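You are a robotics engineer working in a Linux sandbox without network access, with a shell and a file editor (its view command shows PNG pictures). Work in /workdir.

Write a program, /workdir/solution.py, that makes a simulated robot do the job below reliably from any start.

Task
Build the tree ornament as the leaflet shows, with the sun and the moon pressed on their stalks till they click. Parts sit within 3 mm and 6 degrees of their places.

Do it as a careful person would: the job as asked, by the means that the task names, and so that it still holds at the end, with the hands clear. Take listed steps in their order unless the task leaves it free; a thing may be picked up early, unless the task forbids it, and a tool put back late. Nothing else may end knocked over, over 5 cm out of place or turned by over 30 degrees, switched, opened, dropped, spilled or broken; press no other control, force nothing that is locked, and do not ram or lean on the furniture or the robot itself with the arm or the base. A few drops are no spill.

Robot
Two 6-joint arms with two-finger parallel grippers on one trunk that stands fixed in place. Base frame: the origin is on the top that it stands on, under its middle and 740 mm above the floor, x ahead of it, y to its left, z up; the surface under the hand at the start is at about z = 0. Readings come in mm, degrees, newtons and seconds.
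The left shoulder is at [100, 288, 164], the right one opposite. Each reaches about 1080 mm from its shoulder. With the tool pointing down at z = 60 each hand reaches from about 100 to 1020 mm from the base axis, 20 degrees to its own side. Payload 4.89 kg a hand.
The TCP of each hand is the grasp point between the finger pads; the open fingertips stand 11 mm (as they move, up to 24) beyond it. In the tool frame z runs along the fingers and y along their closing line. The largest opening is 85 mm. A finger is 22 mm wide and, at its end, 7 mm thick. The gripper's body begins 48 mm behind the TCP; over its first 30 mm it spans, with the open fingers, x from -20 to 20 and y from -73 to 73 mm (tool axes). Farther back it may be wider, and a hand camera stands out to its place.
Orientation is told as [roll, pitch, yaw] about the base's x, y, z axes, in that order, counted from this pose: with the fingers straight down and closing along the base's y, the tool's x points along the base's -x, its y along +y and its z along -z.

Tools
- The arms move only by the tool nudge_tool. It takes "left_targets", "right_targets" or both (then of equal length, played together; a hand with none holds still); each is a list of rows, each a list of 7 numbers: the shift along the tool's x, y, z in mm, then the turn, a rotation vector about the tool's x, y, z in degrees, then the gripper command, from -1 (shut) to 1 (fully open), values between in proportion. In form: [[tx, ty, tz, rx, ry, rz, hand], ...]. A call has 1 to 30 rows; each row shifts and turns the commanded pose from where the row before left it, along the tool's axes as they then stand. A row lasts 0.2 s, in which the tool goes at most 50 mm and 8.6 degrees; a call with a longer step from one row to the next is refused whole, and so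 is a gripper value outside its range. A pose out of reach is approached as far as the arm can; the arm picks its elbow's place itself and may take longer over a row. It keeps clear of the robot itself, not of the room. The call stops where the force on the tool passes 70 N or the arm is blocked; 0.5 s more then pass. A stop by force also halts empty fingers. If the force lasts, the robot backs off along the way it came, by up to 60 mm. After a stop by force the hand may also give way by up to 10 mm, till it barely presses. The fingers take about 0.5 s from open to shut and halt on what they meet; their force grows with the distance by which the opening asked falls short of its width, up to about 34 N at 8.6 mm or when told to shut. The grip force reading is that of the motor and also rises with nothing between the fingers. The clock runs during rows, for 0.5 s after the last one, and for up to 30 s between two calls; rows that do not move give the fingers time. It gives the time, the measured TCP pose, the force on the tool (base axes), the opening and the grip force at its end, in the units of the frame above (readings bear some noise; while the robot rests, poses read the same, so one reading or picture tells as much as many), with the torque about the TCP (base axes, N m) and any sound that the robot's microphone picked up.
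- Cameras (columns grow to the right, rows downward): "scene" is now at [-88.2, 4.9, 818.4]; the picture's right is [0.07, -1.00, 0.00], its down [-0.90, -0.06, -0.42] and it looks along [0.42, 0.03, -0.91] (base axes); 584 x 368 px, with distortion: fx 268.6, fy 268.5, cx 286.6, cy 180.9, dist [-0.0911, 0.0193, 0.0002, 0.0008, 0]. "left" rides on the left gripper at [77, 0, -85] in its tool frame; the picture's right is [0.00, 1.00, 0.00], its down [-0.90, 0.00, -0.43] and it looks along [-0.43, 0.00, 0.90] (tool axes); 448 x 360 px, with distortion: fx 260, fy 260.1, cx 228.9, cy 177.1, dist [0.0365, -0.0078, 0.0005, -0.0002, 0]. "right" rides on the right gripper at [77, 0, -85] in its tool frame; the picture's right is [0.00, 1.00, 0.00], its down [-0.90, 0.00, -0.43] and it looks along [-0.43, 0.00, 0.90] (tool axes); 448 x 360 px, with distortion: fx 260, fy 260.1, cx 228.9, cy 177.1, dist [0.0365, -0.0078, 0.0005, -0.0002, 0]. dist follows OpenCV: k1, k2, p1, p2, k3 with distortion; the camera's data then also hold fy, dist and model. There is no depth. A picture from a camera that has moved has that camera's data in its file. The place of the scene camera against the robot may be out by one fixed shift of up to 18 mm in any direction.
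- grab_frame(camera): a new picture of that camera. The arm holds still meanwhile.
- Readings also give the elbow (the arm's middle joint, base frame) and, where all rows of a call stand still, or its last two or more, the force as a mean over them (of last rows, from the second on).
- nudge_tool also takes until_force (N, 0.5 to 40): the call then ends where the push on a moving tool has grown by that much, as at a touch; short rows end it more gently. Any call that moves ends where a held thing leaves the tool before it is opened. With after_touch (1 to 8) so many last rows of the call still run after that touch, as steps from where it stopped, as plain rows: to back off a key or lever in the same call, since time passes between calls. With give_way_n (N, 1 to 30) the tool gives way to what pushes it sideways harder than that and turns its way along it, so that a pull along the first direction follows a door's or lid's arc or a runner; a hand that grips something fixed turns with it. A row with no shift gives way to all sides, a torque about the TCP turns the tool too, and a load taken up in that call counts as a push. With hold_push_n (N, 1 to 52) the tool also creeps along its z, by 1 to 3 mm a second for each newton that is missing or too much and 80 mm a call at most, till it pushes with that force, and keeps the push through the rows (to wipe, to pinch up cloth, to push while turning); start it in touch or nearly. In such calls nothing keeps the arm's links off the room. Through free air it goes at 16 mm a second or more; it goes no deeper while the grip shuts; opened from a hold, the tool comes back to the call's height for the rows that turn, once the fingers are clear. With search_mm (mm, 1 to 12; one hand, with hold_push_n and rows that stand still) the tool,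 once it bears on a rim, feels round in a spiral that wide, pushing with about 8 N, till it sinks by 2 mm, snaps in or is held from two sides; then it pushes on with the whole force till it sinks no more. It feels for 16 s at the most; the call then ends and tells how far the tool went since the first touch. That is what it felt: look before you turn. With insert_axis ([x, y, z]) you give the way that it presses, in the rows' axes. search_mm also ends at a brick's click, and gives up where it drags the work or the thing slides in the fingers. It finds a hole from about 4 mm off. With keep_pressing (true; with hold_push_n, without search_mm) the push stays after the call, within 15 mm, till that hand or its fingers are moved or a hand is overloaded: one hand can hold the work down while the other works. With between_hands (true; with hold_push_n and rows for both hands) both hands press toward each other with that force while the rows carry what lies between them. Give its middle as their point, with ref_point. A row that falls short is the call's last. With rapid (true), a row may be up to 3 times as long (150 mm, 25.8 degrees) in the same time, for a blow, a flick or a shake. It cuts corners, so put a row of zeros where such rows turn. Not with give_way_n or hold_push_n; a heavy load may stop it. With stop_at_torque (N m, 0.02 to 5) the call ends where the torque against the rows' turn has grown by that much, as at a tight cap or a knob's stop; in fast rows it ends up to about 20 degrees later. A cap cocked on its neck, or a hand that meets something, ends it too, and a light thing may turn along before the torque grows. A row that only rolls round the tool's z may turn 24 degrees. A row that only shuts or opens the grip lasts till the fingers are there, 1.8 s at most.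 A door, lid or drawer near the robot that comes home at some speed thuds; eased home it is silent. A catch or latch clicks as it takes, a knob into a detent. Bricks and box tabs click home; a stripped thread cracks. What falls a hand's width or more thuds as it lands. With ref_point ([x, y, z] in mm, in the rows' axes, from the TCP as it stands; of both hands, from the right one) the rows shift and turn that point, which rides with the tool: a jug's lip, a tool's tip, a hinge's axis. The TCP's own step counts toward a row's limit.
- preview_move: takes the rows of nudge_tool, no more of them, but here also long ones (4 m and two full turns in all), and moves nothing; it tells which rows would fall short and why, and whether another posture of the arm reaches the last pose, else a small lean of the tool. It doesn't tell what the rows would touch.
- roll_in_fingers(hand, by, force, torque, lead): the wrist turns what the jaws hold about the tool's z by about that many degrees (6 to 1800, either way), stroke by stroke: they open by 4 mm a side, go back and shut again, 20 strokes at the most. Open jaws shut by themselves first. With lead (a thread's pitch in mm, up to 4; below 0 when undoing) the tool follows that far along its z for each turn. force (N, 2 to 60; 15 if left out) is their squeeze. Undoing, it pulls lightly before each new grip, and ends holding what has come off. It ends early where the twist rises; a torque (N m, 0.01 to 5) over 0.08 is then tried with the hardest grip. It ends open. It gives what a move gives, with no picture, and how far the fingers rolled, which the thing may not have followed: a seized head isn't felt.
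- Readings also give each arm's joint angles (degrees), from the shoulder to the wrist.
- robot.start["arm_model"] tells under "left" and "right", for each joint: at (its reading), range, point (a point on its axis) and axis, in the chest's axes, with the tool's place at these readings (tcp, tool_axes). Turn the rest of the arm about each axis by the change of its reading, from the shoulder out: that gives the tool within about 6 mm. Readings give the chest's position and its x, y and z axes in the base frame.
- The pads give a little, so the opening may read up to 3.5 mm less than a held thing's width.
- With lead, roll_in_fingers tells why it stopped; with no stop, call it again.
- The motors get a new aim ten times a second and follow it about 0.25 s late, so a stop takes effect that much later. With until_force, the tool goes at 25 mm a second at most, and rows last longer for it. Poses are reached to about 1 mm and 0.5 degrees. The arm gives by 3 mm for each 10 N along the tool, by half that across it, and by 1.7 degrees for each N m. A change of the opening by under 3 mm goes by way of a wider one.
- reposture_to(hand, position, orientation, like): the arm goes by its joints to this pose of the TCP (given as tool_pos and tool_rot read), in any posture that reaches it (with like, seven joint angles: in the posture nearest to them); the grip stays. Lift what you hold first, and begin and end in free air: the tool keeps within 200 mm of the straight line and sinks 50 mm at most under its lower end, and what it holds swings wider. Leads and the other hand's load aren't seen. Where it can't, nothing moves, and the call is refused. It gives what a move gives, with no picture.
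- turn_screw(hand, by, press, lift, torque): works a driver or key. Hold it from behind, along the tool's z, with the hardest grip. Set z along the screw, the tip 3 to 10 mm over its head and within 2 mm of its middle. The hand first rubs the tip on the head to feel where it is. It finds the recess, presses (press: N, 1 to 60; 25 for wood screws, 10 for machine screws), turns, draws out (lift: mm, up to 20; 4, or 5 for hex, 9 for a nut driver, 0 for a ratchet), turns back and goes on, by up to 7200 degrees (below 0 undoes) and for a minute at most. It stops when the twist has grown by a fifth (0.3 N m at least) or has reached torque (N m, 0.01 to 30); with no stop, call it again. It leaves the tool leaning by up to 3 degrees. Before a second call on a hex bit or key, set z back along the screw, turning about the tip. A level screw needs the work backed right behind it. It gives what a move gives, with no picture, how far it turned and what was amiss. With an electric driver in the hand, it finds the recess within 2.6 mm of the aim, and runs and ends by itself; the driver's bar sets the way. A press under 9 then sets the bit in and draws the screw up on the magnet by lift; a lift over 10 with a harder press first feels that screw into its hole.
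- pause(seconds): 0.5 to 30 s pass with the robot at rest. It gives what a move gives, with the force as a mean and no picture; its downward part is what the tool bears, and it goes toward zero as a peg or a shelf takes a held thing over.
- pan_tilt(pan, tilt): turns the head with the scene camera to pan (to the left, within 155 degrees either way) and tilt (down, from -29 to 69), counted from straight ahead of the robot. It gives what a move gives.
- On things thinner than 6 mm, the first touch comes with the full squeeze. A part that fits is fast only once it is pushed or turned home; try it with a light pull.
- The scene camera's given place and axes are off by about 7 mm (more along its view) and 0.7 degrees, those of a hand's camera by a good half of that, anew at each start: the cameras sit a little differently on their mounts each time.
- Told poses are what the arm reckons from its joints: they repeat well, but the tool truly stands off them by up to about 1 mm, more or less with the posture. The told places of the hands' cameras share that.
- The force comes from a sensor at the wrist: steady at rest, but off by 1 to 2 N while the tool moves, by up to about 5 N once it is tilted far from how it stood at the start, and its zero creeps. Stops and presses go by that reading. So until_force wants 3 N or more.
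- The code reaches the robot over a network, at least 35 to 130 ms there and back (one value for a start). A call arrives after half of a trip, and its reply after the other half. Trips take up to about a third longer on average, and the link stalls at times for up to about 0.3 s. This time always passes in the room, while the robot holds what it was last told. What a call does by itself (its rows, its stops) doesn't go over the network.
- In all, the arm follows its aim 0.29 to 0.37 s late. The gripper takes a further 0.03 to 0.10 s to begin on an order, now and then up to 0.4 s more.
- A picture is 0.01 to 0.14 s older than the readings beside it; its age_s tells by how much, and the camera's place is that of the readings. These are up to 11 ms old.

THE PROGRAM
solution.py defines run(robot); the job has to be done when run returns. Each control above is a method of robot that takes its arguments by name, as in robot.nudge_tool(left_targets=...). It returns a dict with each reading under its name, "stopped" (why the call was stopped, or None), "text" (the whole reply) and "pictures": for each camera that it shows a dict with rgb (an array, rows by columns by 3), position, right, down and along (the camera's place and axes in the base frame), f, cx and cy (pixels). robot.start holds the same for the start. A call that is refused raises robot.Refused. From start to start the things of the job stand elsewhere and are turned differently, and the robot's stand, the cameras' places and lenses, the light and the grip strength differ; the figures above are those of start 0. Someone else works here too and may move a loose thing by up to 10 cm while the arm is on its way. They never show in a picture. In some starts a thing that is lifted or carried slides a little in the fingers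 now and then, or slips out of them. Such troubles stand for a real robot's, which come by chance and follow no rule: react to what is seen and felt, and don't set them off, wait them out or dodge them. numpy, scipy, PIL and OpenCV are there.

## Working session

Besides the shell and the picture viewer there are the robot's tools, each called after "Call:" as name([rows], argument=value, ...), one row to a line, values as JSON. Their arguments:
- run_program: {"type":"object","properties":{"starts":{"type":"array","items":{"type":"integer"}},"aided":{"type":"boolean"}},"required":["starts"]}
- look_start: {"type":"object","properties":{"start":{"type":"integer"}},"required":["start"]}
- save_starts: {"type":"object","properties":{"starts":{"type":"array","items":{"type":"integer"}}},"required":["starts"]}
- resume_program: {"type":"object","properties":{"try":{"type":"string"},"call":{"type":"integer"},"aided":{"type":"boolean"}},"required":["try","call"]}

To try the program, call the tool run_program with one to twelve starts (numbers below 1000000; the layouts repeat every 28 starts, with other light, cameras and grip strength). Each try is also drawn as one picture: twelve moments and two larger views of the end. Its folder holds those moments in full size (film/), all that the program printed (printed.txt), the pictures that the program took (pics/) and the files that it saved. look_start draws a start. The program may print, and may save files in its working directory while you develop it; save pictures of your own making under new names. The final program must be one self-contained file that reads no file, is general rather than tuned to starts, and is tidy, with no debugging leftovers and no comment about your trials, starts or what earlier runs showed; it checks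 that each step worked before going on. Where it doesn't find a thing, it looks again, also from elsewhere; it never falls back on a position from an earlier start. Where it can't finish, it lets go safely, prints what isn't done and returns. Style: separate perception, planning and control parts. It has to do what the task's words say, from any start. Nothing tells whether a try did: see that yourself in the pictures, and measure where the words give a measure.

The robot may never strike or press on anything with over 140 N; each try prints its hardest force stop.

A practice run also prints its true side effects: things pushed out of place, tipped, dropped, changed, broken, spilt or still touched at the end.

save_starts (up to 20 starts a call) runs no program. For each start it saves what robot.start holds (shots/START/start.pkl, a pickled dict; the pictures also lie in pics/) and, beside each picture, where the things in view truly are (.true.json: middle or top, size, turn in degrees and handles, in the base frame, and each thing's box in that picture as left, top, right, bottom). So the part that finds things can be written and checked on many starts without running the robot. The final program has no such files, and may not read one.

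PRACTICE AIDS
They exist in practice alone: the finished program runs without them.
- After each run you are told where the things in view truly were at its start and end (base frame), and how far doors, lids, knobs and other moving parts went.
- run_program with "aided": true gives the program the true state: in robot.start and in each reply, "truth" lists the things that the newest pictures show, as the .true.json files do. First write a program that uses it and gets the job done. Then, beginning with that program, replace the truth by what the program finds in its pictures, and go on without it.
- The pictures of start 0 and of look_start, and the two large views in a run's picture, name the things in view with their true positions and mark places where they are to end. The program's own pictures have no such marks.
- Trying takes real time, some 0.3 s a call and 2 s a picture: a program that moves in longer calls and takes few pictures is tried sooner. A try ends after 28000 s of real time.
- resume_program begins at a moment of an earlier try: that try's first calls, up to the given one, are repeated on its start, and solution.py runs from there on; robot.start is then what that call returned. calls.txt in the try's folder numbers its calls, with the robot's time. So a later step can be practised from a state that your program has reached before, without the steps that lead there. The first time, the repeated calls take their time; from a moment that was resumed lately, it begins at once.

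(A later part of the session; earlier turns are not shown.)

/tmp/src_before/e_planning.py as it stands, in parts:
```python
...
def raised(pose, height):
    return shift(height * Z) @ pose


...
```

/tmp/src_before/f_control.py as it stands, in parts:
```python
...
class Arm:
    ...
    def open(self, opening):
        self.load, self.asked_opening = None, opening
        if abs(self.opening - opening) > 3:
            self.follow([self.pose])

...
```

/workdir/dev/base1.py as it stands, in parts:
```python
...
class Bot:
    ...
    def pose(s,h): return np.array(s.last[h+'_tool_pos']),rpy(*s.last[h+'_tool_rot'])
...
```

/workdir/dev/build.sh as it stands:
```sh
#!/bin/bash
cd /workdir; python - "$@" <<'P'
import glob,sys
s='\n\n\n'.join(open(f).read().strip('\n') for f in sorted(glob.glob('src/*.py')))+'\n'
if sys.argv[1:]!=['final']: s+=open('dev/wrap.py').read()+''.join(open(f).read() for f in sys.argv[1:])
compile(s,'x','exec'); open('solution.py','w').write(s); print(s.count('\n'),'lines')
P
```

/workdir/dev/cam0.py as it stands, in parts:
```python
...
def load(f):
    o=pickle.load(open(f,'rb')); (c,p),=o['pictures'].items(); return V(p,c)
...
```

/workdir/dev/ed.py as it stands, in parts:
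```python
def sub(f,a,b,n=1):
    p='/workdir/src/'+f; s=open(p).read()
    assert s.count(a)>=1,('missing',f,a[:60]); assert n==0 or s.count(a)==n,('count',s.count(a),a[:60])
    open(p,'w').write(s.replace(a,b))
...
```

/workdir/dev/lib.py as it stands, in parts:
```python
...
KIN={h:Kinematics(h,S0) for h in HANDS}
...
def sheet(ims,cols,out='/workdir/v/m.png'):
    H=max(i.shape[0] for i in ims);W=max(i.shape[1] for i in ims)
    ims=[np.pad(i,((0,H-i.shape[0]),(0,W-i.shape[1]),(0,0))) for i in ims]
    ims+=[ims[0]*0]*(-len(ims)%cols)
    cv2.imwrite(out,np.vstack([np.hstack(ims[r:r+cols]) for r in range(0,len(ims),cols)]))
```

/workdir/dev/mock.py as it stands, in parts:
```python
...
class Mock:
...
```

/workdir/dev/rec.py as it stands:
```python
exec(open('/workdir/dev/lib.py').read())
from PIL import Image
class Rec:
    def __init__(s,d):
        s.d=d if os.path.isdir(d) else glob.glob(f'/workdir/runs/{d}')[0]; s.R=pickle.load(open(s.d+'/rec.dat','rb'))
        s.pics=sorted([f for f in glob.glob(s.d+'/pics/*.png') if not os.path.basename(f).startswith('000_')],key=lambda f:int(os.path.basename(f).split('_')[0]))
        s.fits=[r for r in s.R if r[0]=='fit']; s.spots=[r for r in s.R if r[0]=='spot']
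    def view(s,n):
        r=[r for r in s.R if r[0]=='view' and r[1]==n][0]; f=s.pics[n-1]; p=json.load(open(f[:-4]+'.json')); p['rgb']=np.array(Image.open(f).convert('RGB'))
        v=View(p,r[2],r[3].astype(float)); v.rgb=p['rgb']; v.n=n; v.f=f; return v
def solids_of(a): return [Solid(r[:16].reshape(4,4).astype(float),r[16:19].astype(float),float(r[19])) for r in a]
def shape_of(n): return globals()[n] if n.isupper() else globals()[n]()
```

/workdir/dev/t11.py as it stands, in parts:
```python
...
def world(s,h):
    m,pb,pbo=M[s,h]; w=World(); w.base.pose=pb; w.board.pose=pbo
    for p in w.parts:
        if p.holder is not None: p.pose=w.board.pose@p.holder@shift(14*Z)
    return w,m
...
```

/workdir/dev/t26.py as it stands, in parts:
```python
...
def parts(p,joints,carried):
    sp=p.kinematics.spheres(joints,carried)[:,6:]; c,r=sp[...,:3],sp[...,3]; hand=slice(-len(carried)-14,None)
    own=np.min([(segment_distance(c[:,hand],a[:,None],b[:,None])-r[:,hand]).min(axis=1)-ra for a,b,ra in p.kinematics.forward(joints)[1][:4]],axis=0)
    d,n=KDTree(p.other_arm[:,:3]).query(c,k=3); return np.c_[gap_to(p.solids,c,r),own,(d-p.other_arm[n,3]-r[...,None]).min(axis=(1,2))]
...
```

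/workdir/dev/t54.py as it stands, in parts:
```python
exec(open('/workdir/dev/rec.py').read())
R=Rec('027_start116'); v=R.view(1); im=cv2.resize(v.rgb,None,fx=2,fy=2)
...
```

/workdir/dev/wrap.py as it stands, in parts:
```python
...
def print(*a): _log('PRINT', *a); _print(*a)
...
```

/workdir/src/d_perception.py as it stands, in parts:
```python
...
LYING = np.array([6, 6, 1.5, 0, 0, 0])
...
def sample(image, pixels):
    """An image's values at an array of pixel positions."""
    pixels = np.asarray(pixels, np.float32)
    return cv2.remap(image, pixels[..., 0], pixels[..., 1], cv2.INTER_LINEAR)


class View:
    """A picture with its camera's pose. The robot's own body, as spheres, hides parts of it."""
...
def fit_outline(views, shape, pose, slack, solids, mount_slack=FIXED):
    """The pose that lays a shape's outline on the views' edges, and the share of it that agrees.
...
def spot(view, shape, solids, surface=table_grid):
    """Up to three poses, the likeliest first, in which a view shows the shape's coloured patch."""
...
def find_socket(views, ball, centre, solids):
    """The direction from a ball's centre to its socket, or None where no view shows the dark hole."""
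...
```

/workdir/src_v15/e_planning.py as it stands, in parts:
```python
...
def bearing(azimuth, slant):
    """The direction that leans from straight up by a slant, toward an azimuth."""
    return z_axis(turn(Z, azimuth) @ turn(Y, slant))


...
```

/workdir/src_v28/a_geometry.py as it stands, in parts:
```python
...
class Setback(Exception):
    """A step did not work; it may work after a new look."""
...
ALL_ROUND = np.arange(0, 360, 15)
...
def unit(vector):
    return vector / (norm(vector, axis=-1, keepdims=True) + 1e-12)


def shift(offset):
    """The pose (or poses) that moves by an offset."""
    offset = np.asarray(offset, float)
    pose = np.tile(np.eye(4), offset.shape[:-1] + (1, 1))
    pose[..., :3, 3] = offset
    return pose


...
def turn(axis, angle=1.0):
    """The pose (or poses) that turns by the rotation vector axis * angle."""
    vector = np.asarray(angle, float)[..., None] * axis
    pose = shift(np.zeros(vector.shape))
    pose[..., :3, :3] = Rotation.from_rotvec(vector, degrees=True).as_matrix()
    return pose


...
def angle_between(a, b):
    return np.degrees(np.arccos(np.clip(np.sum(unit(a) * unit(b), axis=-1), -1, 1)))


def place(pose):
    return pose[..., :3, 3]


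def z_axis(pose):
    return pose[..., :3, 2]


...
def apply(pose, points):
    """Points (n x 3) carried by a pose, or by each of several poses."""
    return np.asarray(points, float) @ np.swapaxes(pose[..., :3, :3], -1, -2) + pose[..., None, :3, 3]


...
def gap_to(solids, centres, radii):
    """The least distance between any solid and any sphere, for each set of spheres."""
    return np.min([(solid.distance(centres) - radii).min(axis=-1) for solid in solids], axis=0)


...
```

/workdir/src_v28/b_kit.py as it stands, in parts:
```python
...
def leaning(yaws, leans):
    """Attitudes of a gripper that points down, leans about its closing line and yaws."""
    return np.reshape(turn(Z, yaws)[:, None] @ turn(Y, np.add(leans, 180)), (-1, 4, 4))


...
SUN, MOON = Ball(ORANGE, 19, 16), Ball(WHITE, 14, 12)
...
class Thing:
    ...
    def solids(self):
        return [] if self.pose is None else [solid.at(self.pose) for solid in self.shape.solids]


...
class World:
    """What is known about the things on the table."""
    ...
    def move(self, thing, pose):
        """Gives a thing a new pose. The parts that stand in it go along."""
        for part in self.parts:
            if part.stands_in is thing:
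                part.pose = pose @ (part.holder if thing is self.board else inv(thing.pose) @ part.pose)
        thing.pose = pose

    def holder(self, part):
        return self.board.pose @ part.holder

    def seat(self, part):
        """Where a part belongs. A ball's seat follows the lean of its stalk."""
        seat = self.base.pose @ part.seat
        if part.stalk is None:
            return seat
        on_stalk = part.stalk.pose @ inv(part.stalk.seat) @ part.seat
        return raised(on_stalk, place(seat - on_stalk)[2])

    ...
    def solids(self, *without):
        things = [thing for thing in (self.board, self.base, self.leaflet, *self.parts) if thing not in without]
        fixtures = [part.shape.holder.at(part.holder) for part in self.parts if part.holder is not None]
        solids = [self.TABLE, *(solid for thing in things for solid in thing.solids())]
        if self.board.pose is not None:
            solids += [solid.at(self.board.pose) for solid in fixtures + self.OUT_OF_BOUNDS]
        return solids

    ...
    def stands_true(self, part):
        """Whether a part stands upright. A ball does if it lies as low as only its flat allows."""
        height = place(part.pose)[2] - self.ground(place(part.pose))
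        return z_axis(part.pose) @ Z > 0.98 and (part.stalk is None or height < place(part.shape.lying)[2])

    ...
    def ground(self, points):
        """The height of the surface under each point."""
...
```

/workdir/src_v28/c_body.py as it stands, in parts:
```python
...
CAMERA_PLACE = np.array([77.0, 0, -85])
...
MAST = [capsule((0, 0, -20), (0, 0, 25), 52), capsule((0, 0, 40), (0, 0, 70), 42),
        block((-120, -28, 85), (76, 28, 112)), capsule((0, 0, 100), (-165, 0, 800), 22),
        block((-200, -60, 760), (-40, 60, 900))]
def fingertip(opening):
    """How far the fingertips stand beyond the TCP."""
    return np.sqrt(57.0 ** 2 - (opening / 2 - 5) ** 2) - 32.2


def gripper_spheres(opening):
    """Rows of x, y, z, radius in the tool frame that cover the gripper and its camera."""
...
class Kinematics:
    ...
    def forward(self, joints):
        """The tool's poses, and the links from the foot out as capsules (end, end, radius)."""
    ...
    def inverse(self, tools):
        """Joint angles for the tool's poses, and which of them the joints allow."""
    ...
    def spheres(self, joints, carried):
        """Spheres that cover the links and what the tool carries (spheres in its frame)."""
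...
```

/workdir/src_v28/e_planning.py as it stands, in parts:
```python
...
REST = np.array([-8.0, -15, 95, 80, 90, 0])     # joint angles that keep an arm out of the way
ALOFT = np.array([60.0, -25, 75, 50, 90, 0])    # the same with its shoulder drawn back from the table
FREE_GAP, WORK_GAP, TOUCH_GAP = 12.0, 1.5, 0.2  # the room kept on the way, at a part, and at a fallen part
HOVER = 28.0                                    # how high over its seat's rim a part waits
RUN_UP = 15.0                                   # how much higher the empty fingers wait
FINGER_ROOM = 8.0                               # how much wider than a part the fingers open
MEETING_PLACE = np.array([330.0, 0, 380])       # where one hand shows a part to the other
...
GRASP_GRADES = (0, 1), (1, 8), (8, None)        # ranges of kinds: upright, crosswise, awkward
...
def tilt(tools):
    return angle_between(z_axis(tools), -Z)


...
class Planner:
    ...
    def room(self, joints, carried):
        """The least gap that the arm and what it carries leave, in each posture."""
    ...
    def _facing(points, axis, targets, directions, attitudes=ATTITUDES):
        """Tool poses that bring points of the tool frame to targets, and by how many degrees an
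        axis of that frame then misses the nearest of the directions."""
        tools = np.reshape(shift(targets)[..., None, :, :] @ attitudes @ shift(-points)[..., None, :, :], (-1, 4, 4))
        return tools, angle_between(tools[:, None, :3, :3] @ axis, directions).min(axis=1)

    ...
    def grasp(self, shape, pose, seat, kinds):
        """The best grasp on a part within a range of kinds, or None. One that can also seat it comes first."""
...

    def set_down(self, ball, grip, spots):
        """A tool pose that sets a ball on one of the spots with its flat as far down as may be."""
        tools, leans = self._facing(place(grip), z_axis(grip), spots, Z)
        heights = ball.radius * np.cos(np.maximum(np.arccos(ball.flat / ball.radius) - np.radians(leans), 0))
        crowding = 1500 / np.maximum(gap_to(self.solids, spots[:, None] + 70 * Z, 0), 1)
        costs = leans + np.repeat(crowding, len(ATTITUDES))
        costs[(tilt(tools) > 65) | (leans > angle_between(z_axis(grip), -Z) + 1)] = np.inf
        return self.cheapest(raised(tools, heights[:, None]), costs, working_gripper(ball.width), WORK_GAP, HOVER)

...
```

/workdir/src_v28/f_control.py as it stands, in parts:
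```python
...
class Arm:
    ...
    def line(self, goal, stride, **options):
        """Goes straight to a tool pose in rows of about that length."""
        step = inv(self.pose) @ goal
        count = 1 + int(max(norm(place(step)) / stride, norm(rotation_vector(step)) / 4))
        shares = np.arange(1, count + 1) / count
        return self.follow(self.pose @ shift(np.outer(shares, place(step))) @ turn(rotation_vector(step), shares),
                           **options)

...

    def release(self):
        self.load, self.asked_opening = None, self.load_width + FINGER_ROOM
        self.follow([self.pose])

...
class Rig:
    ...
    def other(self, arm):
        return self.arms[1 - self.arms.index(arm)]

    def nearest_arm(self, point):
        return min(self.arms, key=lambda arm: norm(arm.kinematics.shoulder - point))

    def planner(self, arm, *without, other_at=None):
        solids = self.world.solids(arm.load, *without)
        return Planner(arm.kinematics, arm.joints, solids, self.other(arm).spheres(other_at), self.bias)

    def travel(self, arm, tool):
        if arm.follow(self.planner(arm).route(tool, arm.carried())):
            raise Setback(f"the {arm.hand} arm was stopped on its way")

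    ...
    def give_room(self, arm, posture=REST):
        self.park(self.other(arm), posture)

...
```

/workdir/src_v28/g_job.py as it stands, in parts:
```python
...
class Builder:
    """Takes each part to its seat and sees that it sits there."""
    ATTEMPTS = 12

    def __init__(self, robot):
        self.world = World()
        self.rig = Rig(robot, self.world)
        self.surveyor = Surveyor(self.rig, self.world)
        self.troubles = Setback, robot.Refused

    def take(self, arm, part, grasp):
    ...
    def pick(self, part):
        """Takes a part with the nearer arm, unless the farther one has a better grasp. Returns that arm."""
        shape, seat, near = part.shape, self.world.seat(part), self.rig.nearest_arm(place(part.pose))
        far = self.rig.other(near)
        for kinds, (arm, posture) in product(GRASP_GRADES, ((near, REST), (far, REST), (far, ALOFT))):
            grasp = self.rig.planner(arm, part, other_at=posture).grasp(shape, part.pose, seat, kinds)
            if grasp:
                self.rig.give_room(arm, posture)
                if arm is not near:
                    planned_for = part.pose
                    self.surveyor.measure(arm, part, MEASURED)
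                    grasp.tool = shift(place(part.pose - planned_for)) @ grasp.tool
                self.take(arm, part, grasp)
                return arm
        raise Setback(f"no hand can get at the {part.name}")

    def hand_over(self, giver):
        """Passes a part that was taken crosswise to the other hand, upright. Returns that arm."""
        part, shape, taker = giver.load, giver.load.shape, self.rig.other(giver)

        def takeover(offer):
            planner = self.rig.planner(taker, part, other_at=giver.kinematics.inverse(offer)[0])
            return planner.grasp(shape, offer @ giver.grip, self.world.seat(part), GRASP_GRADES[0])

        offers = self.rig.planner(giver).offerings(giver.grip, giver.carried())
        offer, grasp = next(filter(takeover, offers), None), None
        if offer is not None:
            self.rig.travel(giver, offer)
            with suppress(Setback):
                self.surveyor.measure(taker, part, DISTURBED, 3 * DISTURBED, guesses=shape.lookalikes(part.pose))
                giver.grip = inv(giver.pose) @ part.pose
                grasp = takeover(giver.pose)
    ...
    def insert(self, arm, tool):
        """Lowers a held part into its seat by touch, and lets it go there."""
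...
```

```bash
cd /workdir && ls runs/031_start138/pics/*.png | tail -8 | tr '\n' ' '; python - <<'E'
from PIL import Image
import glob
f=sorted(glob.glob('/workdir/runs/031_start138/pics/*.png'))[-2:]
W=Image.new('RGB',(1344,540))
for i,x in enumerate(f): W.paste(Image.open(x).resize((672,540)),(672*i,0))
W.save('/tmp/w.png')
E
cat dev/mock.py; cat dev/mtip.sh; cat dev/lib.py
```

```text
runs/031_start138/pics/349_right.png runs/031_start138/pics/352_right.png runs/031_start138/pics/355_right.png runs/031_start138/pics/358_right.png runs/031_start138/pics/361_right.png runs/031_start138/pics/365_right.png runs/031_start138/pics/368_right.png runs/031_start138/pics/371_right.png # kinematic mock: planning feasibility with perfect perception
exec(open('/workdir/dev/lib.py').read())
import traceback,warnings; warnings.simplefilter('ignore')
class Mock:
    class Refused(Exception): pass
    def __init__(s,n,jitter=0):
        s.start=pickle.load(open(f'/workdir/shots/{n}/start.pkl','rb')); T=truth(n); s.w=w=World(); s.t=0; s.pics=0; s.ev=[]; s.rng=rng=np.random.default_rng(n+100*jitter)
        w.board.pose=w.base.pose=shift(T['B']); L=T['ornament leaflet']; w.leaflet.pose=shift((*L['centre'][:2],0))@turn(Z,L['yaw']+90)@shift(-92*X); w.move(w.board,w.board.pose)
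        for p in w.parts:
            if p.pose is None:
                t=T['orange sun ball' if p.name=='sun' else 'white moon ball']; c=np.array(t['centre'],float); tl=t['tilt']; c[2]-=(tl<20)
                while jitter:
                    c=np.array(t['centre'])+np.r_[rng.uniform(-80,80,2),0]; tl=rng.choice([0,90,130,170]); c[2]=w.ground(c)+(p.shape.radius if tl else p.shape.flat)
                    if gap_to(w.solids()+MAST,c[None]+6*Z,p.shape.radius)>1 and min(norm((c-k.shoulder)[:2]) for k in KIN.values())>120: break
                p.pose=shift(c)@turn(Z,rng.uniform(0,360))@turn(Y,tl if tl>20 else 0)
        s.T={h:Arm(s,h).pose for h in HANDS}; s.op={h:85. for h in HANDS}; s.held={}
    def rep(s,stopped=None,text=''):
        o=dict(stopped=stopped,text=text,time=s.t)
        for h in HANDS:
            o[h+'_tool_pos']=place(s.T[h]).copy(); o[h+'_tool_rot']=Rotation.from_matrix((s.T[h]@POINTING_DOWN)[:3,:3]).as_euler('xyz',degrees=True); o[h+'_opening']=s.op[h]; o[h+'_ft_force']=[0,0,0]
        return o
    def pan_tilt(s,**k): return s.rep()
    def pause(s,seconds): s.t+=seconds; return s.rep()
    def nudge_tool(s,**k):
        h='left' if 'left_targets' in k else 'right'; s.t+=.6; rows=k[h+'_targets']; assert 0<len(rows)<=30
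        for r in np.array(rows):
            assert norm(r[:3])<=50 and norm(r[3:6])<=8.6 and abs(r[6])<=1,r
            s.t+=max(.2,norm(r[:3])/25 if 'until_force' in k else 0); s.T[h]=s.T[h]@shift(r[:3])@turn(r[3:6]); op=(r[6]+1)*42.5
            if op<1 and h not in s.held and s.op[h]>1:
                was=s.op[h]; s.op[h]=0
                gp=lambda p:gap_to(p.solids(),apply(s.T[h],[(x,0,fingertip(was-8)-3) for x in (-10,0,10)]),0)
                for p in sorted(s.w.parts,key=gp):
                    if gp(p)<4:
                        g=inv(s.T[h])@p.pose; s.held[h]=p,g; s.op[h]=was-8; s.ev.append(f'{p.name[0]}{p.name.split()[-1][0] if " " not in p.name else p.name.split()[1][0]}:{h[0]}{tilt(s.T[h]):.0f}'+(f'w{was-8:.0f}' if abs(was-8-p.shape.width)>1 else '')); break
            elif op>=1:
                s.op[h]=op
                if h in s.held:
                    p,g=s.held.pop(h); s.ev[-1]+=f'>{tilt(s.T[h]):.0f}'
                    if isinstance(p.shape,Ball) and p.pose[2,2]>.86: p.pose=shift(place(p.pose))
            if h in s.held:
                p,g=s.held[h]; p.pose=s.T[h]@g; d=place(p.pose-s.w.base.pose@p.seat)
                if p.name in getattr(s,'drop',()) and s.rng.random()<.07:
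                    s.drop=(); s.held.pop(h); s.op[h]=0; c0=place(p.pose).copy(); sc=10
                    while True:
                        sc+=1; c=c0+s.rng.normal(size=3)*sc; c[2]=s.w.ground(c); p.pose=shift(c)@turn(Z,s.rng.uniform(0,360))@p.shape.lying; P=apply(p.pose,p.shape.spheres[:,:3])
                        if gap_to(s.w.solids(p)+MAST,P,0)>2.5 and np.ptp(s.w.ground(P))<2: break
                    s.ev.append(f'DROP{(c-place(s.w.board.pose)).round()}'); return s.rep('left')
                if k.get('until_force')==4:
                    P=apply(p.pose,p.shape.spheres[:,:3]); lo=(P[:,2]-(p.shape.radius-1 if isinstance(p.shape,Ball) else 0)-s.w.ground(P)).min()
                    if lo<0: s.T[h]=raised(s.T[h],-lo); p.pose=s.T[h]@g; return s.rep('force')
                if 'until_force' in k and norm(d[:2])<2 and d[2]<0:
                    s.T[h]=raised(s.T[h],-d[2]); p.pose=s.T[h]@g; return s.rep('force','snap' if isinstance(p.shape,Ball) else '')
        return s.rep()
class FV:
    def __init__(s,eye): s.eye=eye; s.mount=np.eye(4)
    def visible_outline(s,*a): return [np.zeros(40)]
def _view(self,c): R.pics+=1; return FV(np.array([-88,0,818.]) if c=='scene' else apply(R.T[c],[CAMERA_PLACE])[0])
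Rig.view=_view
def same(shape): return [t for t in (R.w.board,R.w.base,R.w.leaflet,*R.w.parts) if t.shape is shape or type(t.shape) is type(shape) and not isinstance(shape,Piece)]
def fit_outline(views,shape,pose,slack,solids,mount_slack=None):
    t=min(same(shape),key=lambda t:norm(place(t.pose-pose))); d=norm(place(t.pose-pose))
    return (shift(place(t.pose))@attitude(pose) if isinstance(shape,Ball) else t.pose.copy()),float(d<15)
def spot(view,shape,solids,surface=None,yaws=None): return [shift(place(t.pose)) if isinstance(shape,Ball) else t.pose for t in same(shape) if not isinstance(shape,(Half,Stalk)) or t.pose[2,2]<.5]
def locate(views,shape,centre,solids,known): return [t.pose for t in same(shape) if t.pose[2,2]<.5]
def find_socket(views,ball,centre,solids):
    d=-z_axis(same(ball)[0].pose)
    if any(p.shape is ball and abs(g[1,2])>.75 for p,g in R.held.values()): return None
    if R.held: R.ev[-1]+='I'
    return d if any(unit(v.eye-centre)@d>.45 for v in views) else None
if __name__=='__main__':
    jit=int(sys.argv[1]); drop=sys.argv[2]
    for n in map(int,sys.argv[3:]):
        R=Mock(n,jit); t0=time.time()
        if drop!='-': R.drop=(R.w.parts[int(R.rng.integers(10)) if drop=='r' else int(drop)].name,)
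        out=[]; import builtins
        print=lambda *a: out.append(' '.join(map(str,a))+('@'+'.'.join(f.name for f in traceback.extract_tb(sys.exc_info()[2])[2:]) if 'there is no' in a[0] else ''))
        try: run(R)
        except Exception: out.append(' '.join(traceback.format_exc().split())[-220:])
        print=builtins.print
        print(n,f'sim {R.t:.0f} cpu {time.time()-t0:.0f} pics {R.pics}',*[e for e in R.ev if not e.endswith(('l0>0','r0>0'))],*dict.fromkeys(o for o in out if 'is built' not in o),flush=True)
#!/bin/bash
export OMP_NUM_THREADS=1 OPENBLAS_NUM_THREADS=1
python dev/mtip.py 0 "$@" > /tmp/a.txt 2>&1 & python dev/mtip.py 1 "$@" > /tmp/b.txt 2>&1; wait; cat /tmp/a.txt /tmp/b.txt | grep -v '^ *$' | cut -c1-260
import glob,pickle,json,time,os,sys
for _f in sorted(glob.glob('/workdir/src/*.py')): exec(compile(open(_f).read(),_f,'exec'))
np.set_printoptions(precision=2,suppress=True,linewidth=200)
def truth(s):
    T={}
    for c in ('scene','left','right'):
        for t in json.load(open(f'/workdir/shots/{s}/pics/000_{c}.true.json'))['things']: T[t['name']]=t
    for n,o in (('blue ornament base',(2,0)),('teal resin tree half',(-90,-210)),('short wooden tree half',(-90,210))):
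        if n in T: T['B']=np.array([T[n]['centre'][0]-o[0],T[n]['centre'][1]-o[1],0.])
    if s==8: T['orange sun ball']=dict(centre=[192,319,17],tilt=0,yaw=0)
    if s==12: T['orange sun ball']=dict(centre=[189,299,31],tilt=0,yaw=0)
    return T
S0=pickle.load(open('/workdir/shots/0/start.pkl','rb'))
KIN={h:Kinematics(h,S0) for h in HANDS}
def rspheres(o): return np.vstack([KIN[h].spheres(np.delete(o[h+'_joint angles'],2),gripper_spheres(o[h+'_opening']))[0] for h in HANDS])
def pview(f,cam=None,mount=np.eye(4)):
    o=pickle.load(open(f,'rb')); p=o['pictures'][cam] if cam else list(o['pictures'].values())[0]
    if 'right_joint angles' in o: sp=rspheres(o)
    else:
        v=View(p,mount,np.zeros((0,4))); C=shift(CAMERA_PLACE); C[:3,:3]=np.c_[[0,1,0],[-.903,0,-.43],[-.43,0,.903]]
        sp=gripper_spheres(85); sp[:,:3]=apply(v.told@inv(C),sp[:,:3])
    v=View(p,mount,sp); v.o=o; v.rgb=p['rgb']; return v
def yaw(p): return np.degrees(np.arctan2(p[1,0],p[0,0]))
def draw(v,items,sc=2,crop=None):
    im=cv2.resize(np.ascontiguousarray(v.rgb[...,::-1]),None,fx=sc,fy=sc,interpolation=cv2.INTER_CUBIC)
    for P,col in items:
        for u in v.project(P): cv2.circle(im,tuple(np.int32(((u+.5)*sc-.5)*16)),16,col,-1,cv2.LINE_AA,4)
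    if crop:
        c=(v.project(items[0][0]).mean(0)+.5)*sc; im=cv2.getRectSubPix(im,(crop,crop),tuple(np.round(c)))
    return im
def sheet(ims,cols,out='/workdir/v/m.png'):
    H=max(i.shape[0] for i in ims);W=max(i.shape[1] for i in ims)
    ims=[np.pad(i,((0,H-i.shape[0]),(0,W-i.shape[1]),(0,0))) for i in ims]
    ims+=[ims[0]*0]*(-len(ims)%cols)
    cv2.imwrite(out,np.vstack([np.hstack(ims[r:r+cols]) for r in range(0,len(ims),cols)]))
```

View /tmp/w.png

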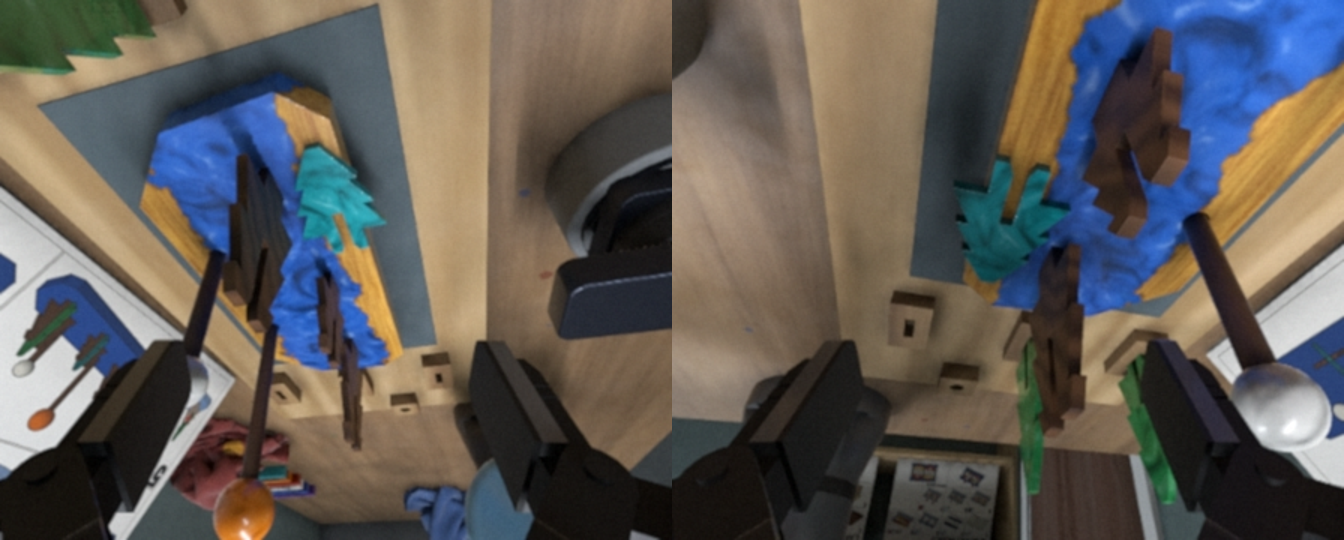

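```bash
cd /workdir && export OMP_NUM_THREADS=1 OPENBLAS_NUM_THREADS=1 && cat > dev/t55.py <<'E'
# how often is a flat-lying fallen half out of every hand's reach?
src=open('/workdir/dev/mock.py').read().split("if __name__")[0]; exec(src)
def scene(seed):
    global R
    rng=np.random.default_rng(seed); n=int(rng.integers(28)); k=int(rng.integers(4,10)); R=Mock(n); B=Builder(R); w=B.world
    w.leaflet.pose=R.w.leaflet.pose; w.base.pose=R.w.base.pose; w.move(w.board,R.w.board.pose)
    for p in w.parts[:k]: p.pose=w.base.pose@p.seat; p.stands_in=w.base; p.clicked=True
    for a in B.rig.arms: a.joints=REST; a.pose=R.T[a.hand]=a.kinematics.forward(REST)[0][0]
    p=w.parts[k]; p.stands_in=None; a,b=place(w.holder(p)),place(w.seat(p))
    while True:
        c=a+(b-a)*rng.uniform()+rng.normal(size=3)*35; c[2]=w.ground(c); p.pose=shift(c)@turn(Z,rng.uniform(0,360))@p.shape.lying@shift(-p.shape.middle); P=apply(p.pose,p.shape.spheres[:,:3])
        if gap_to(w.solids(p)+MAST,P,0)>2.5 and np.mean(w.ground(P)>c[2]-2)>.6 and gap_to(w.solids(p),c[None]+3*Z,0)>2.5 and min(norm((P-kk.shoulder)[:,:2],axis=1).min() for kk in KIN.values())>76: break
    for q,r in zip(w.parts,R.w.parts): r.pose=q.pose.copy()
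    return B,p,n,c-place(w.board.pose)
def can(B,p):
    near=B.rig.nearest_arm(place(p.pose)); far=B.rig.other(near)
    for kinds,(arm,posture) in product(GRASP_GRADES,((near,REST),(far,REST),(far,ALOFT))):
        if B.rig.planner(arm,p,other_at=posture).grasp(p.shape,p.pose,B.world.seat(p),kinds): return kinds
if __name__=='__main__':
    for s in range(int(sys.argv[1]),160,2):
        B,p,n,c=scene(s); print(s,n,p.name,c.round(),can(B,p),flush=True)
E
python dev/t55.py 0 > /tmp/a.txt & python dev/t55.py 1 > /tmp/b.txt; wait; cat /tmp/a.txt /tmp/b.txt > /tmp/reach.txt; wc -l < /tmp/reach.txt; grep -c '(8, None)' /tmp/reach.txt; grep ' None$' /tmp/reach.txt; dev/build.sh; cat dev/x_drop.py
```

```text
160
34
4 20 right resin half [  24. -110.   40.] None
6 12 teal resin half [ -2. -29.  40.] None
46 14 right resin half [ 44. -90.  40.] None
56 10 left resin half [ -3. -55.  40.] None
76 15 left resin half [ 17. 108.  40.] None
80 25 left resin half [-15.  80.  40.] None
110 16 right resin half [   8. -128.   40.] None
128 19 teal resin half [-35. -54.  40.] None
132 23 short wooden half [ 16. -12.  40.] None
148 2 teal resin half [ 27. -75.  40.] None
5 18 left resin half [-22.  51.  40.] None
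7 26 teal resin half [ -43. -226.   14.] None
15 26 left resin half [11. 28. 40.] None
17 20 right resin half [  3. -33.  40.] None
21 8 left resin half [32. 44. 40.] None
37 4 left resin half [ -6. -90.  40.] None
45 25 teal resin half [-51. -69.  40.] None
77 1 left resin half [ 9. 65. 40.] None
105 7 teal resin half [ -6. -61.  40.] None
107 2 teal resin half [19.  5. 40.] None
115 17 left resin half [-32. -15.  40.] None
135 13 teal resin half [-33.  36.  40.] None
141 10 left resin half [26. 19. 40.] None
159 24 left resin half [ 33. -51.  40.] None
1755 lines

# ---- experiment: let parts go on purpose to practise the recovery ----
def _run(robot):
    b=Builder(robot); w=b.world; Builder.ATTEMPTS=7
    rng=np.random.default_rng(8+int(abs(robot.start['pictures']['scene']['f']*1e4+robot.start['pictures']['scene']['cx']*1e3)))
    todo={w.parts[i] for i in (rng.integers(0,2),rng.integers(2,4) if rng.random()<.4 else 4,rng.integers(4,7),rng.integers(7,10))}; plain=robot.nudge_tool
    def nudge(**k):
        h='left' if 'left_targets' in k else 'right'; arm=b.rig.arms[HANDS.index(h)]; rows=np.array(k[h+'_targets'])
        if arm.load in todo and len(k)==1 and len(rows)>4 and rng.random()<(.25 if len(rows)==6 else 1):
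            todo.remove(arm.load); n=int(rng.integers(2,min(len(rows),22)+1)); op=2*(arm.load_width+6)/85-1
            rows=np.vstack([rows[:n+2],np.zeros((2,7))])[:n+2]; rows[n:,6]=op; _log('DROP',arm.load.name,n)
            plain(**{h+'_targets':rows.tolist()}); up=(Z@arm.pose[:3,:3]*15).tolist()
            return plain(**{h+'_targets':[[*up,0,0,0,op]]*2+[[0]*6+[-1]]*2})
        return plain(**k)
    robot.nudge_tool=nudge
    for part in w.parts:
        try: b.mount(part)
        except Setback as e:
            print('FAILED',e); b.clear_hands()
            if part in w.parts[:2]: break
    b.clear_hands()
```

Call:
run_program(starts=[147], aided=true)

```text
start 147: the program ran to its end; ended at 633 s after 332 calls; force stops 0; side effects: none; picture: runs/033_start147/film.png
truly, at the start (base frame, mm): tall wooden tree half middle [385.0, 130.0, 66.0], turned -90.0 degrees; green resin tree half middle [385.0, -290.0, 72.0], turned -90.0 degrees; short wooden tree half middle [195.0, 130.0, 53.0], turned -90.0 degrees; teal resin tree half middle [195.0, -290.0, 54.0], turned -90.0 degrees; tall wooden tree half middle [290.0, 130.0, 66.0], turned -90.0 degrees; green resin tree half middle [290.0, -290.0, 72.0], turned -90.0 degrees; long walnut stalk middle [245.0, -375.0, 86.0], turned -90.0 degrees; short walnut stalk middle [245.0, 215.0, 66.0], turned -90.0 degrees; orange sun ball middle [358.0, 222.0, 31.0], turned -69.0 degrees; white moon ball middle [340.0, -456.0, 13.0], turned -134.0 degrees; ornament leaflet middle [552.0, -77.0, 133.0], turned -89.0 degrees; red t-shirt middle [568.0, 327.0, 31.0], its own corners (two of the hem, then the upper outer ends) [[645.0, 334.0, 1.0], [573.0, 324.0, 1.0], [517.0, 428.0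, 1.0], [622.0, 252.0, 1.0]], the middle of its top edge [483.0, 351.0, 5.0], 20% lying open; blue ornament base middle [287.0, -80.0, 28.0], turned -90.0 degrees; ornament parts board middle [285.0, -80.0, 15.0], turned -90.0 degrees
truly, at the end (base frame, mm): tall wooden tree half middle [267.0, 15.0, 77.0], turned -90.0 degrees; green resin tree half middle [266.0, -174.0, 98.0], turned 0.0 degrees; short wooden tree half middle [259.0, -80.0, 64.0], turned -90.0 degrees; teal resin tree half middle [258.0, -80.0, 80.0], turned -1.0 degrees; tall wooden tree half middle [266.0, -175.0, 77.0], turned -90.0 degrees; green resin tree half middle [267.0, 15.0, 98.0], turned 0.0 degrees; long walnut stalk middle [327.0, -32.0, 97.0], turned -30.0 degrees; short walnut stalk middle [327.0, -128.0, 77.0], turned -121.0 degrees; orange sun ball middle [327.0, -32.0, 178.0], turned -100.0 degrees; white moon ball middle [327.0, -128.0, 133.0], turned -32.0 degrees; red t-shirt middle [568.0, 327.0, 31.0], its own corners (two of the hem, then the upper outer ends) [[645.0, 334.0, 1.0], [573.0, 324.0, 1.0], [517.0, 428.0, 1.0], [622.0, 252.0, 1.0]], the middle of its top edge [483.0, 351.0, 5.0], 20% lying open; ornament leaflet middle [552.0, -77.0, 133.0], turned -89.0 degrees
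Trying again: the moon has to be taken another way.
Trying again: the moon has to be taken another way.
The ornament is built.
```

```bash
cd /workdir && export OMP_NUM_THREADS=1 && grep -E "moon|SOCKET" runs/033_start147/log.txt | grep -E "SOCKET|release|shut_on|PRINT|draw_back" | cut -c1-190 | head -14; cat > dev/t56.py <<'E'
exec(open('/workdir/dev/rec.py').read())
fs=sorted(glob.glob('/workdir/runs/032_start147/pics/*.png'))[3:]; ims=[]
for f in fs[19:19+54]:
    p=json.load(open(f[:-4]+'.json')); im=cv2.imread(f)[85:205,169:289].copy(); e=np.array(p['position'])
    cv2.putText(im,os.path.basename(f)[:5]+f' z{e[2]:.0f}',(2,10),0,.35,(0,255,255)); ims.append(im)
sheet(ims,10,'/tmp/w.png')
E
python dev/t56.py
```

```text
91 186s SOCKET 160
97 198s r take.draw_back.line [ 353.  -462.1   68.4] F [ 0.5 -3.1  3.1] op 26.7 24.7 moon [ 340.9 -455.3   56.1] tilt 159.7 ERR [-0.1  0.7  0.1] ttilt 160 
99 207s r set_down.lower_and_release.line [ 394.9 -181.8   44. ] F [-0.4  1.4  0.4] op 26.7 24.5 moon [ 404.6 -179.1   28.5] tilt 78.4 ERR [-0.4  0.9  0.5] ttilt 79 stopped in row 16 TOUCH
101 210s PRINT Trying again: the moon has to be taken another way.
113 227s SOCKET None
119 240s r take.draw_back.line [ 406.1 -174.8   89. ] F [ 1.  -0.4 -0.4] op 27.7 25.4 moon [ 401.8 -176.8   70.8] tilt 78.6 ERR [-0.2  0.2 -0.2] ttilt 70 
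121 247s r set_down.lower_and_release.line [ 395.4 -181.8   44.6] F [-0.8  0.8  0.2] op 27.7 24.8 moon [ 404.9 -179.4   28.5] tilt 33.6 ERR [-0.1  0.6 -0.5] ttilt 25 stopped in row 16 TOUCH
123 250s PRINT Trying again: the moon has to be taken another way.
135 269s SOCKET None
141 282s r take.draw_back.line [ 396.1 -180.6   86.9] F [-0.3  0.1 -0.7] op 27.7 24.6 moon [ 396.1 -180.6   71.3] tilt 0.1 ERR [-0.9  0.4  0.3] ttilt 0 
154 301s SOCKET None
167 327s SOCKET None
186 357s SOCKET None
```

View /tmp/w.png

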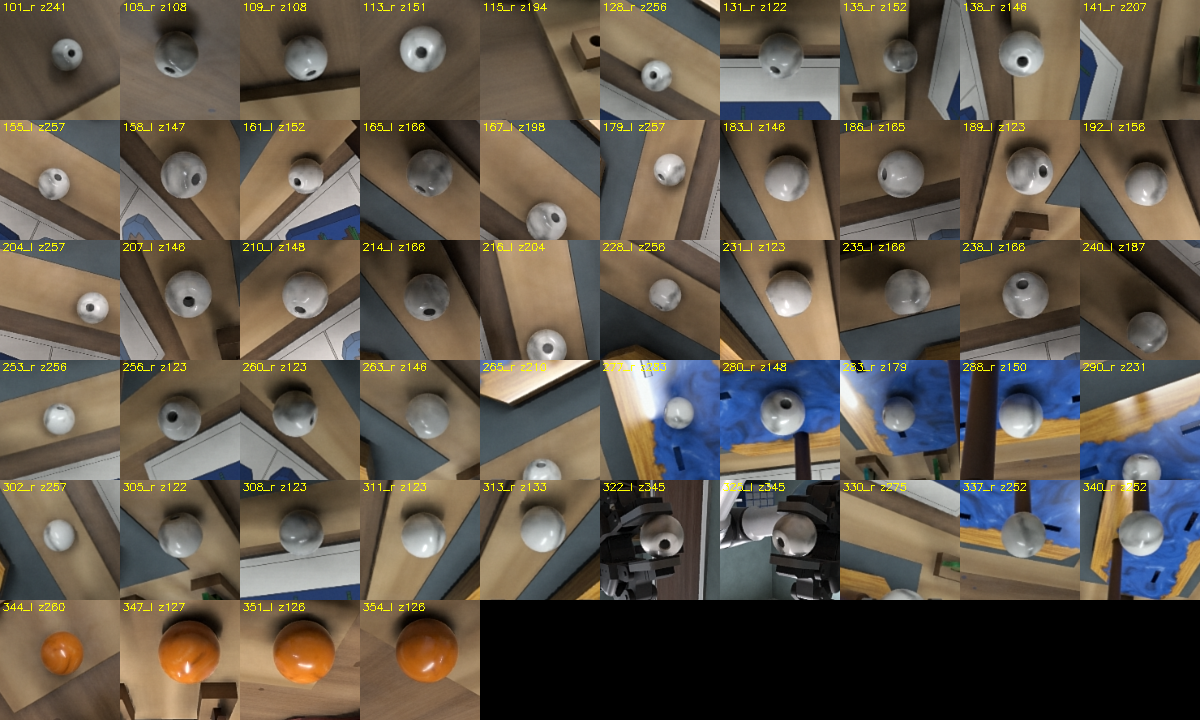

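```bash
cd /workdir && export OMP_NUM_THREADS=1 && cat > dev/t57.py <<'E'
exec(open('/workdir/dev/rec.py').read())
R=Rec('033_start147'); M={}
for n in (14,15,16,17,18,19,20,21): v=R.view(n); M[v.f.split('_')[-1][:-4]]=v.mount
def V(k):
    f=glob.glob(f'/workdir/runs/032_start147/pics/{k}_*.png')[0]; p=json.load(open(f[:-4]+'.json')); p['rgb']=np.array(Image.open(f).convert('RGB')); return View(p,M[f.split('_')[-1][:-4]],np.zeros((0,4)))
w=World(); w.board.pose=w.base.pose=shift((285,-80,0))
C=shift(CAMERA_PLACE); C[:3,:3]=np.c_[[0,1,0],[-.903,0,-.43],[-.43,0,.903]]
for ks in ((101,105,109,113,115),(128,131,135,138,141),(155,158,161,165,167),(179,183,186,189,192),(204,207,210,214,216),(228,231,235,238,240),(253,256,260,263,265),(277,280,283,288,290),(302,305,308,311,313)):
    vs=[V(k) for k in ks]; ps=spot(vs[0],MOON,[],w.surface); p,a=max((fit_outline(vs[1:4],MOON,q,LYING,[]) for q in ps),key=lambda f:f[1]); s=find_socket(vs[1:4],MOON,place(p),[])
    t=vs[4].told@inv(C); print(ks[0],(place(p)-(285,-80,0)).round(1),round(a,2),s,None if s is None else angle_between(s,-Z).round(),'tool z',z_axis(t),'y',t[:3,1])
E
python dev/t57.py; sed -n 88,110p runs/032_start147/calls.txt | tr '\n' ';' | sed 's/nudge_tool//g'
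```

```text
101 [  55.2 -375.    14. ] 0.91 [-0.29  0.2   0.94] 160.0 tool z [-0.8   0.28 -0.52] y [0.3  0.95 0.05]
128 [138.  -93.4  28.1] 0.87 [-0.08 -0.33  0.94] 160.0 tool z [ 0.13 -0.85 -0.52] y [-0.99 -0.15 -0.01]
155 [131.9  97.   27.9] 0.89 [-0.67 -0.    0.74] 138.0 tool z [-0.18 -0.02 -0.98] y [-0.64  0.76  0.1 ]
179 [124.3 107.4  27.8] 0.94 [-0.43 -0.73  0.53] 122.0 tool z [-0.13 -0.33 -0.94] y [ 0.93 -0.38  0.  ]
204 [124.4 128.2  28.2] 0.94 [-0.09 -0.33  0.94] 160.0 tool z [-0.06 -0.22 -0.97] y [-0.98  0.19  0.02]
228 [119.8 100.1  27.7] 0.84 [-0.85  0.    0.53] 122.0 tool z [-0. -0. -1.] y [ 0.64 -0.77 -0.  ]
253 [ 122.1 -102.6   28. ] 0.87 [-0.81  0.35  0.47] 118.0 tool z [-0.31  0.16 -0.94] y [0.45 0.89 0.01]
277 [ -9.5 -49.6  54.1] 0.93 [-0.89  0.39  0.23] 103.0 tool z [-0.22  0.08 -0.97] y [0.32 0.95 0.01]
302 [119.8 -98.5  27.9] 0.88 None None tool z [-0.23  0.47 -0.85] y [-0.91 -0.42  0.01]
88 185.8 s ;89 186.7 s ;90 186.8 s grab_frame;91 190.7 s ;92 190.8 s grab_frame;93 193.5 s ;94 195.0 s ;95 196.3 s ;96 198.3 s ;97 203.8 s ;98 207.9 s ;99 209.1 s ;100 211.0 s ;101 212.9 s ;102 214.3 s ;103 214.3 s grab_frame;104 217.1 s ;105 218.0 s ;106 218.1 s grab_frame;107 222.0 s ;108 223.0 s ;109 223.0 s grab_frame;110 228.8 s ;
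```

```bash
cd /workdir && export OMP_NUM_THREADS=1 OPENBLAS_NUM_THREADS=1 && python - <<'E'
import sys; sys.path.insert(0,'/workdir/dev')
from ed import *
sub('e_planning.py','''FINGER_ROOM = 8.0 ''','''STROKE = 60.0                                   # how far a hemmed-in part is drawn at a time
FINGER_ROOM = 8.0 ''')
sub('e_planning.py','''    def set_down(self, ball, grip, spots):
''','''    def drag(self, shape, pose):
        """A tool pose whose shut fingertips bear on a fallen part and a shift toward the open, or None."""
        spots = apply(raised(pose, shape.width / 2), np.outer((1, 0.7, 1.3), shape.middle))
        touches, leans = self._facing(fingertip(0) * Z, Z, spots, -Z, leaning(ALL_ROUND, range(-24, 25, 12)))
        ways = shift(np.linspace(0, STROKE * bearing(ALL_ROUND, 90), 9, axis=1))
        swept = apply(ways @ raised(pose, 4), shape.spheres[:, :3])
        snags = np.sum(gap_to(self.solids, swept, shape.spheres[:, 3]) < 0, axis=1)
        openness = gap_to(self.solids, apply(ways[:, -1], spots + 70 * Z), 0)
        for way in ways[np.argsort(5 * snags - openness + unit(place(ways[:, -1])) @ self.bias)]:
            tools = touches[np.argsort(leans.round(), kind="stable")]
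            for step in (*way, *(raised(end, height) for end in way[[0, -1]] for height in (HOVER / 2, HOVER))):
                joints, allowed = self.kinematics.inverse(step @ tools)
                tools = tools[self.room(joints, gripper_spheres(0)) * allowed > TOUCH_GAP]
                if len(tools) == 0:
                    break
            else:
                return tools[0], way[-1]
        return None

    def set_down(self, ball, grip, spots):
''')
sub('f_control.py','''    def release(self):
''','''    def wipe(self, tool, stroke):
        """Goes down to a tool pose till it touches, makes a stroke with a light push and draws back."""
        self.line(raised(tool, -5), 2, until_force=3)
        self.line(stroke @ self.pose, 4, hold_push_n=4)
        self.line(raised(stroke @ tool, HOVER), 8)

    def release(self):
''')
sub('g_job.py','''                return arm
        raise Setback(f"no hand can get at the {part.name}")
''','''                return arm
        if not isinstance(shape, Ball) and not self.world.stands_true(part):
            self.draw_out(part, (near, far))
        raise Setback(f"no hand can get at the {part.name}")

    def draw_out(self, part, arms):
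        """Draws a fallen part toward the open, with the first of the arms that can touch it."""
        for arm in arms:
            drag = self.rig.planner(arm, part, other_at=REST).drag(part.shape, part.pose)
            if drag:
                tool, pull = drag
                self.rig.give_room(arm)
                arm.asked_opening = 0.0
                self.rig.travel(arm, raised(tool, HOVER))
                arm.wipe(tool, pull)
                part.pose = pull @ part.pose
                return
''')
sub('g_job.py','ATTEMPTS = 12','ATTEMPTS = 18')
sub('f_control.py','''tool, stroke):
        """Goes down to a tool pose till it touches, makes a stroke with a light push and draws back."""''','''tool, pull):
        """Goes down to a tool pose till it touches, shifts by the pull with a light push and draws back."""''')
sub('f_control.py','stroke @ self.pose','pull @ self.pose'); sub('f_control.py','stroke @ tool','pull @ tool')
E
sed -i 's/^STROKE = 60.0  /PULL = 60.0    /; s/STROKE \*/PULL */' src/e_planning.py; awk 'length>120' src/*.py
cat > dev/t58.py <<'E'
exec(open('/workdir/dev/t55.py').read().split("\nif __name__")[0])
S=[int(l.split()[0]) for l in open('/tmp/reach.txt') if l.strip().endswith(' None')]
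for s in S[int(sys.argv[1])::2]:
    B,p,n,c=scene(s); out=[]
    for k in range(3):
        t0=time.time(); d=next(filter(None,(B.rig.planner(a,p,other_at=REST).drag(p.shape,p.pose) for a in B.rig.arms)),None)
        if not d: out.append('nodrag'); break
        p.pose=d[1]@p.pose; m=apply(p.pose,[p.shape.middle])[0]; P=apply(p.pose,p.shape.spheres[:,:3])
        if B.world.ground(P).max()<20: p.pose=raised(p.pose,B.world.ground(P).max()+3-m[2])
        g=can(B,p); out.append(f'{place(d[1])[:2].round()} l{tilt(d[0]):.0f} {g}')
        if g: break
    print(s,p.name[:6],c[:2].round(),*out,flush=True)
E
python dev/t58.py 0 > /tmp/a.txt 2>&1 & python dev/t58.py 1 > /tmp/b.txt 2>&1; wait; cat /tmp/a.txt /tmp/b.txt | cut -c1-170
```

```text
4 right  [  24. -110.] [ 42. -42.] l0 (1, 8)
46 right  [ 44. -90.] [ 30. -52.] l0 (8, None)
76 left r [ 17. 108.] [42. 42.] l0 (1, 8)
110 right  [   8. -128.] [ 42. -42.] l0 None [52. 30.] l0 (1, 8)
132 short  [ 16. -12.] [-60.   0.] l0 (1, 8)
5 left r [-22.  51.] [-58.  16.] l12 (8, None)
15 left r [11. 28.] nodrag
21 left r [32. 44.] nodrag
45 teal r [-51. -69.] [-58. -16.] l0 (1, 8)
105 teal r [ -6. -61.] [ -0. -60.] l0 (1, 8)
115 left r [-32. -15.] nodrag
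141 left r [26. 19.] nodrag
6 teal r [ -2. -29.] nodrag
56 left r [ -3. -55.] [ 30. -52.] l0 (8, None)
80 left r [-15.  80.] nodrag
128 teal r [-35. -54.] [-58. -16.] l12 (1, 8)
148 teal r [ 27. -75.] [ 30. -52.] l12 (1, 8)
7 teal r [ -43. -226.] [-16.  58.] l24 None [-42.  42.] l0 (1, 8)
17 right  [  3. -33.] nodrag
37 left r [ -6. -90.] [ 52. -30.] l24 (8, None)
77 left r [ 9. 65.] [30. 52.] l24 (8, None)
107 teal r [19.  5.] nodrag
135 teal r [-33.  36.] [-58.  16.] l12 (1, 8)
159 left r [ 33. -51.] [ 58. -16.] l24 (1, 8)
```

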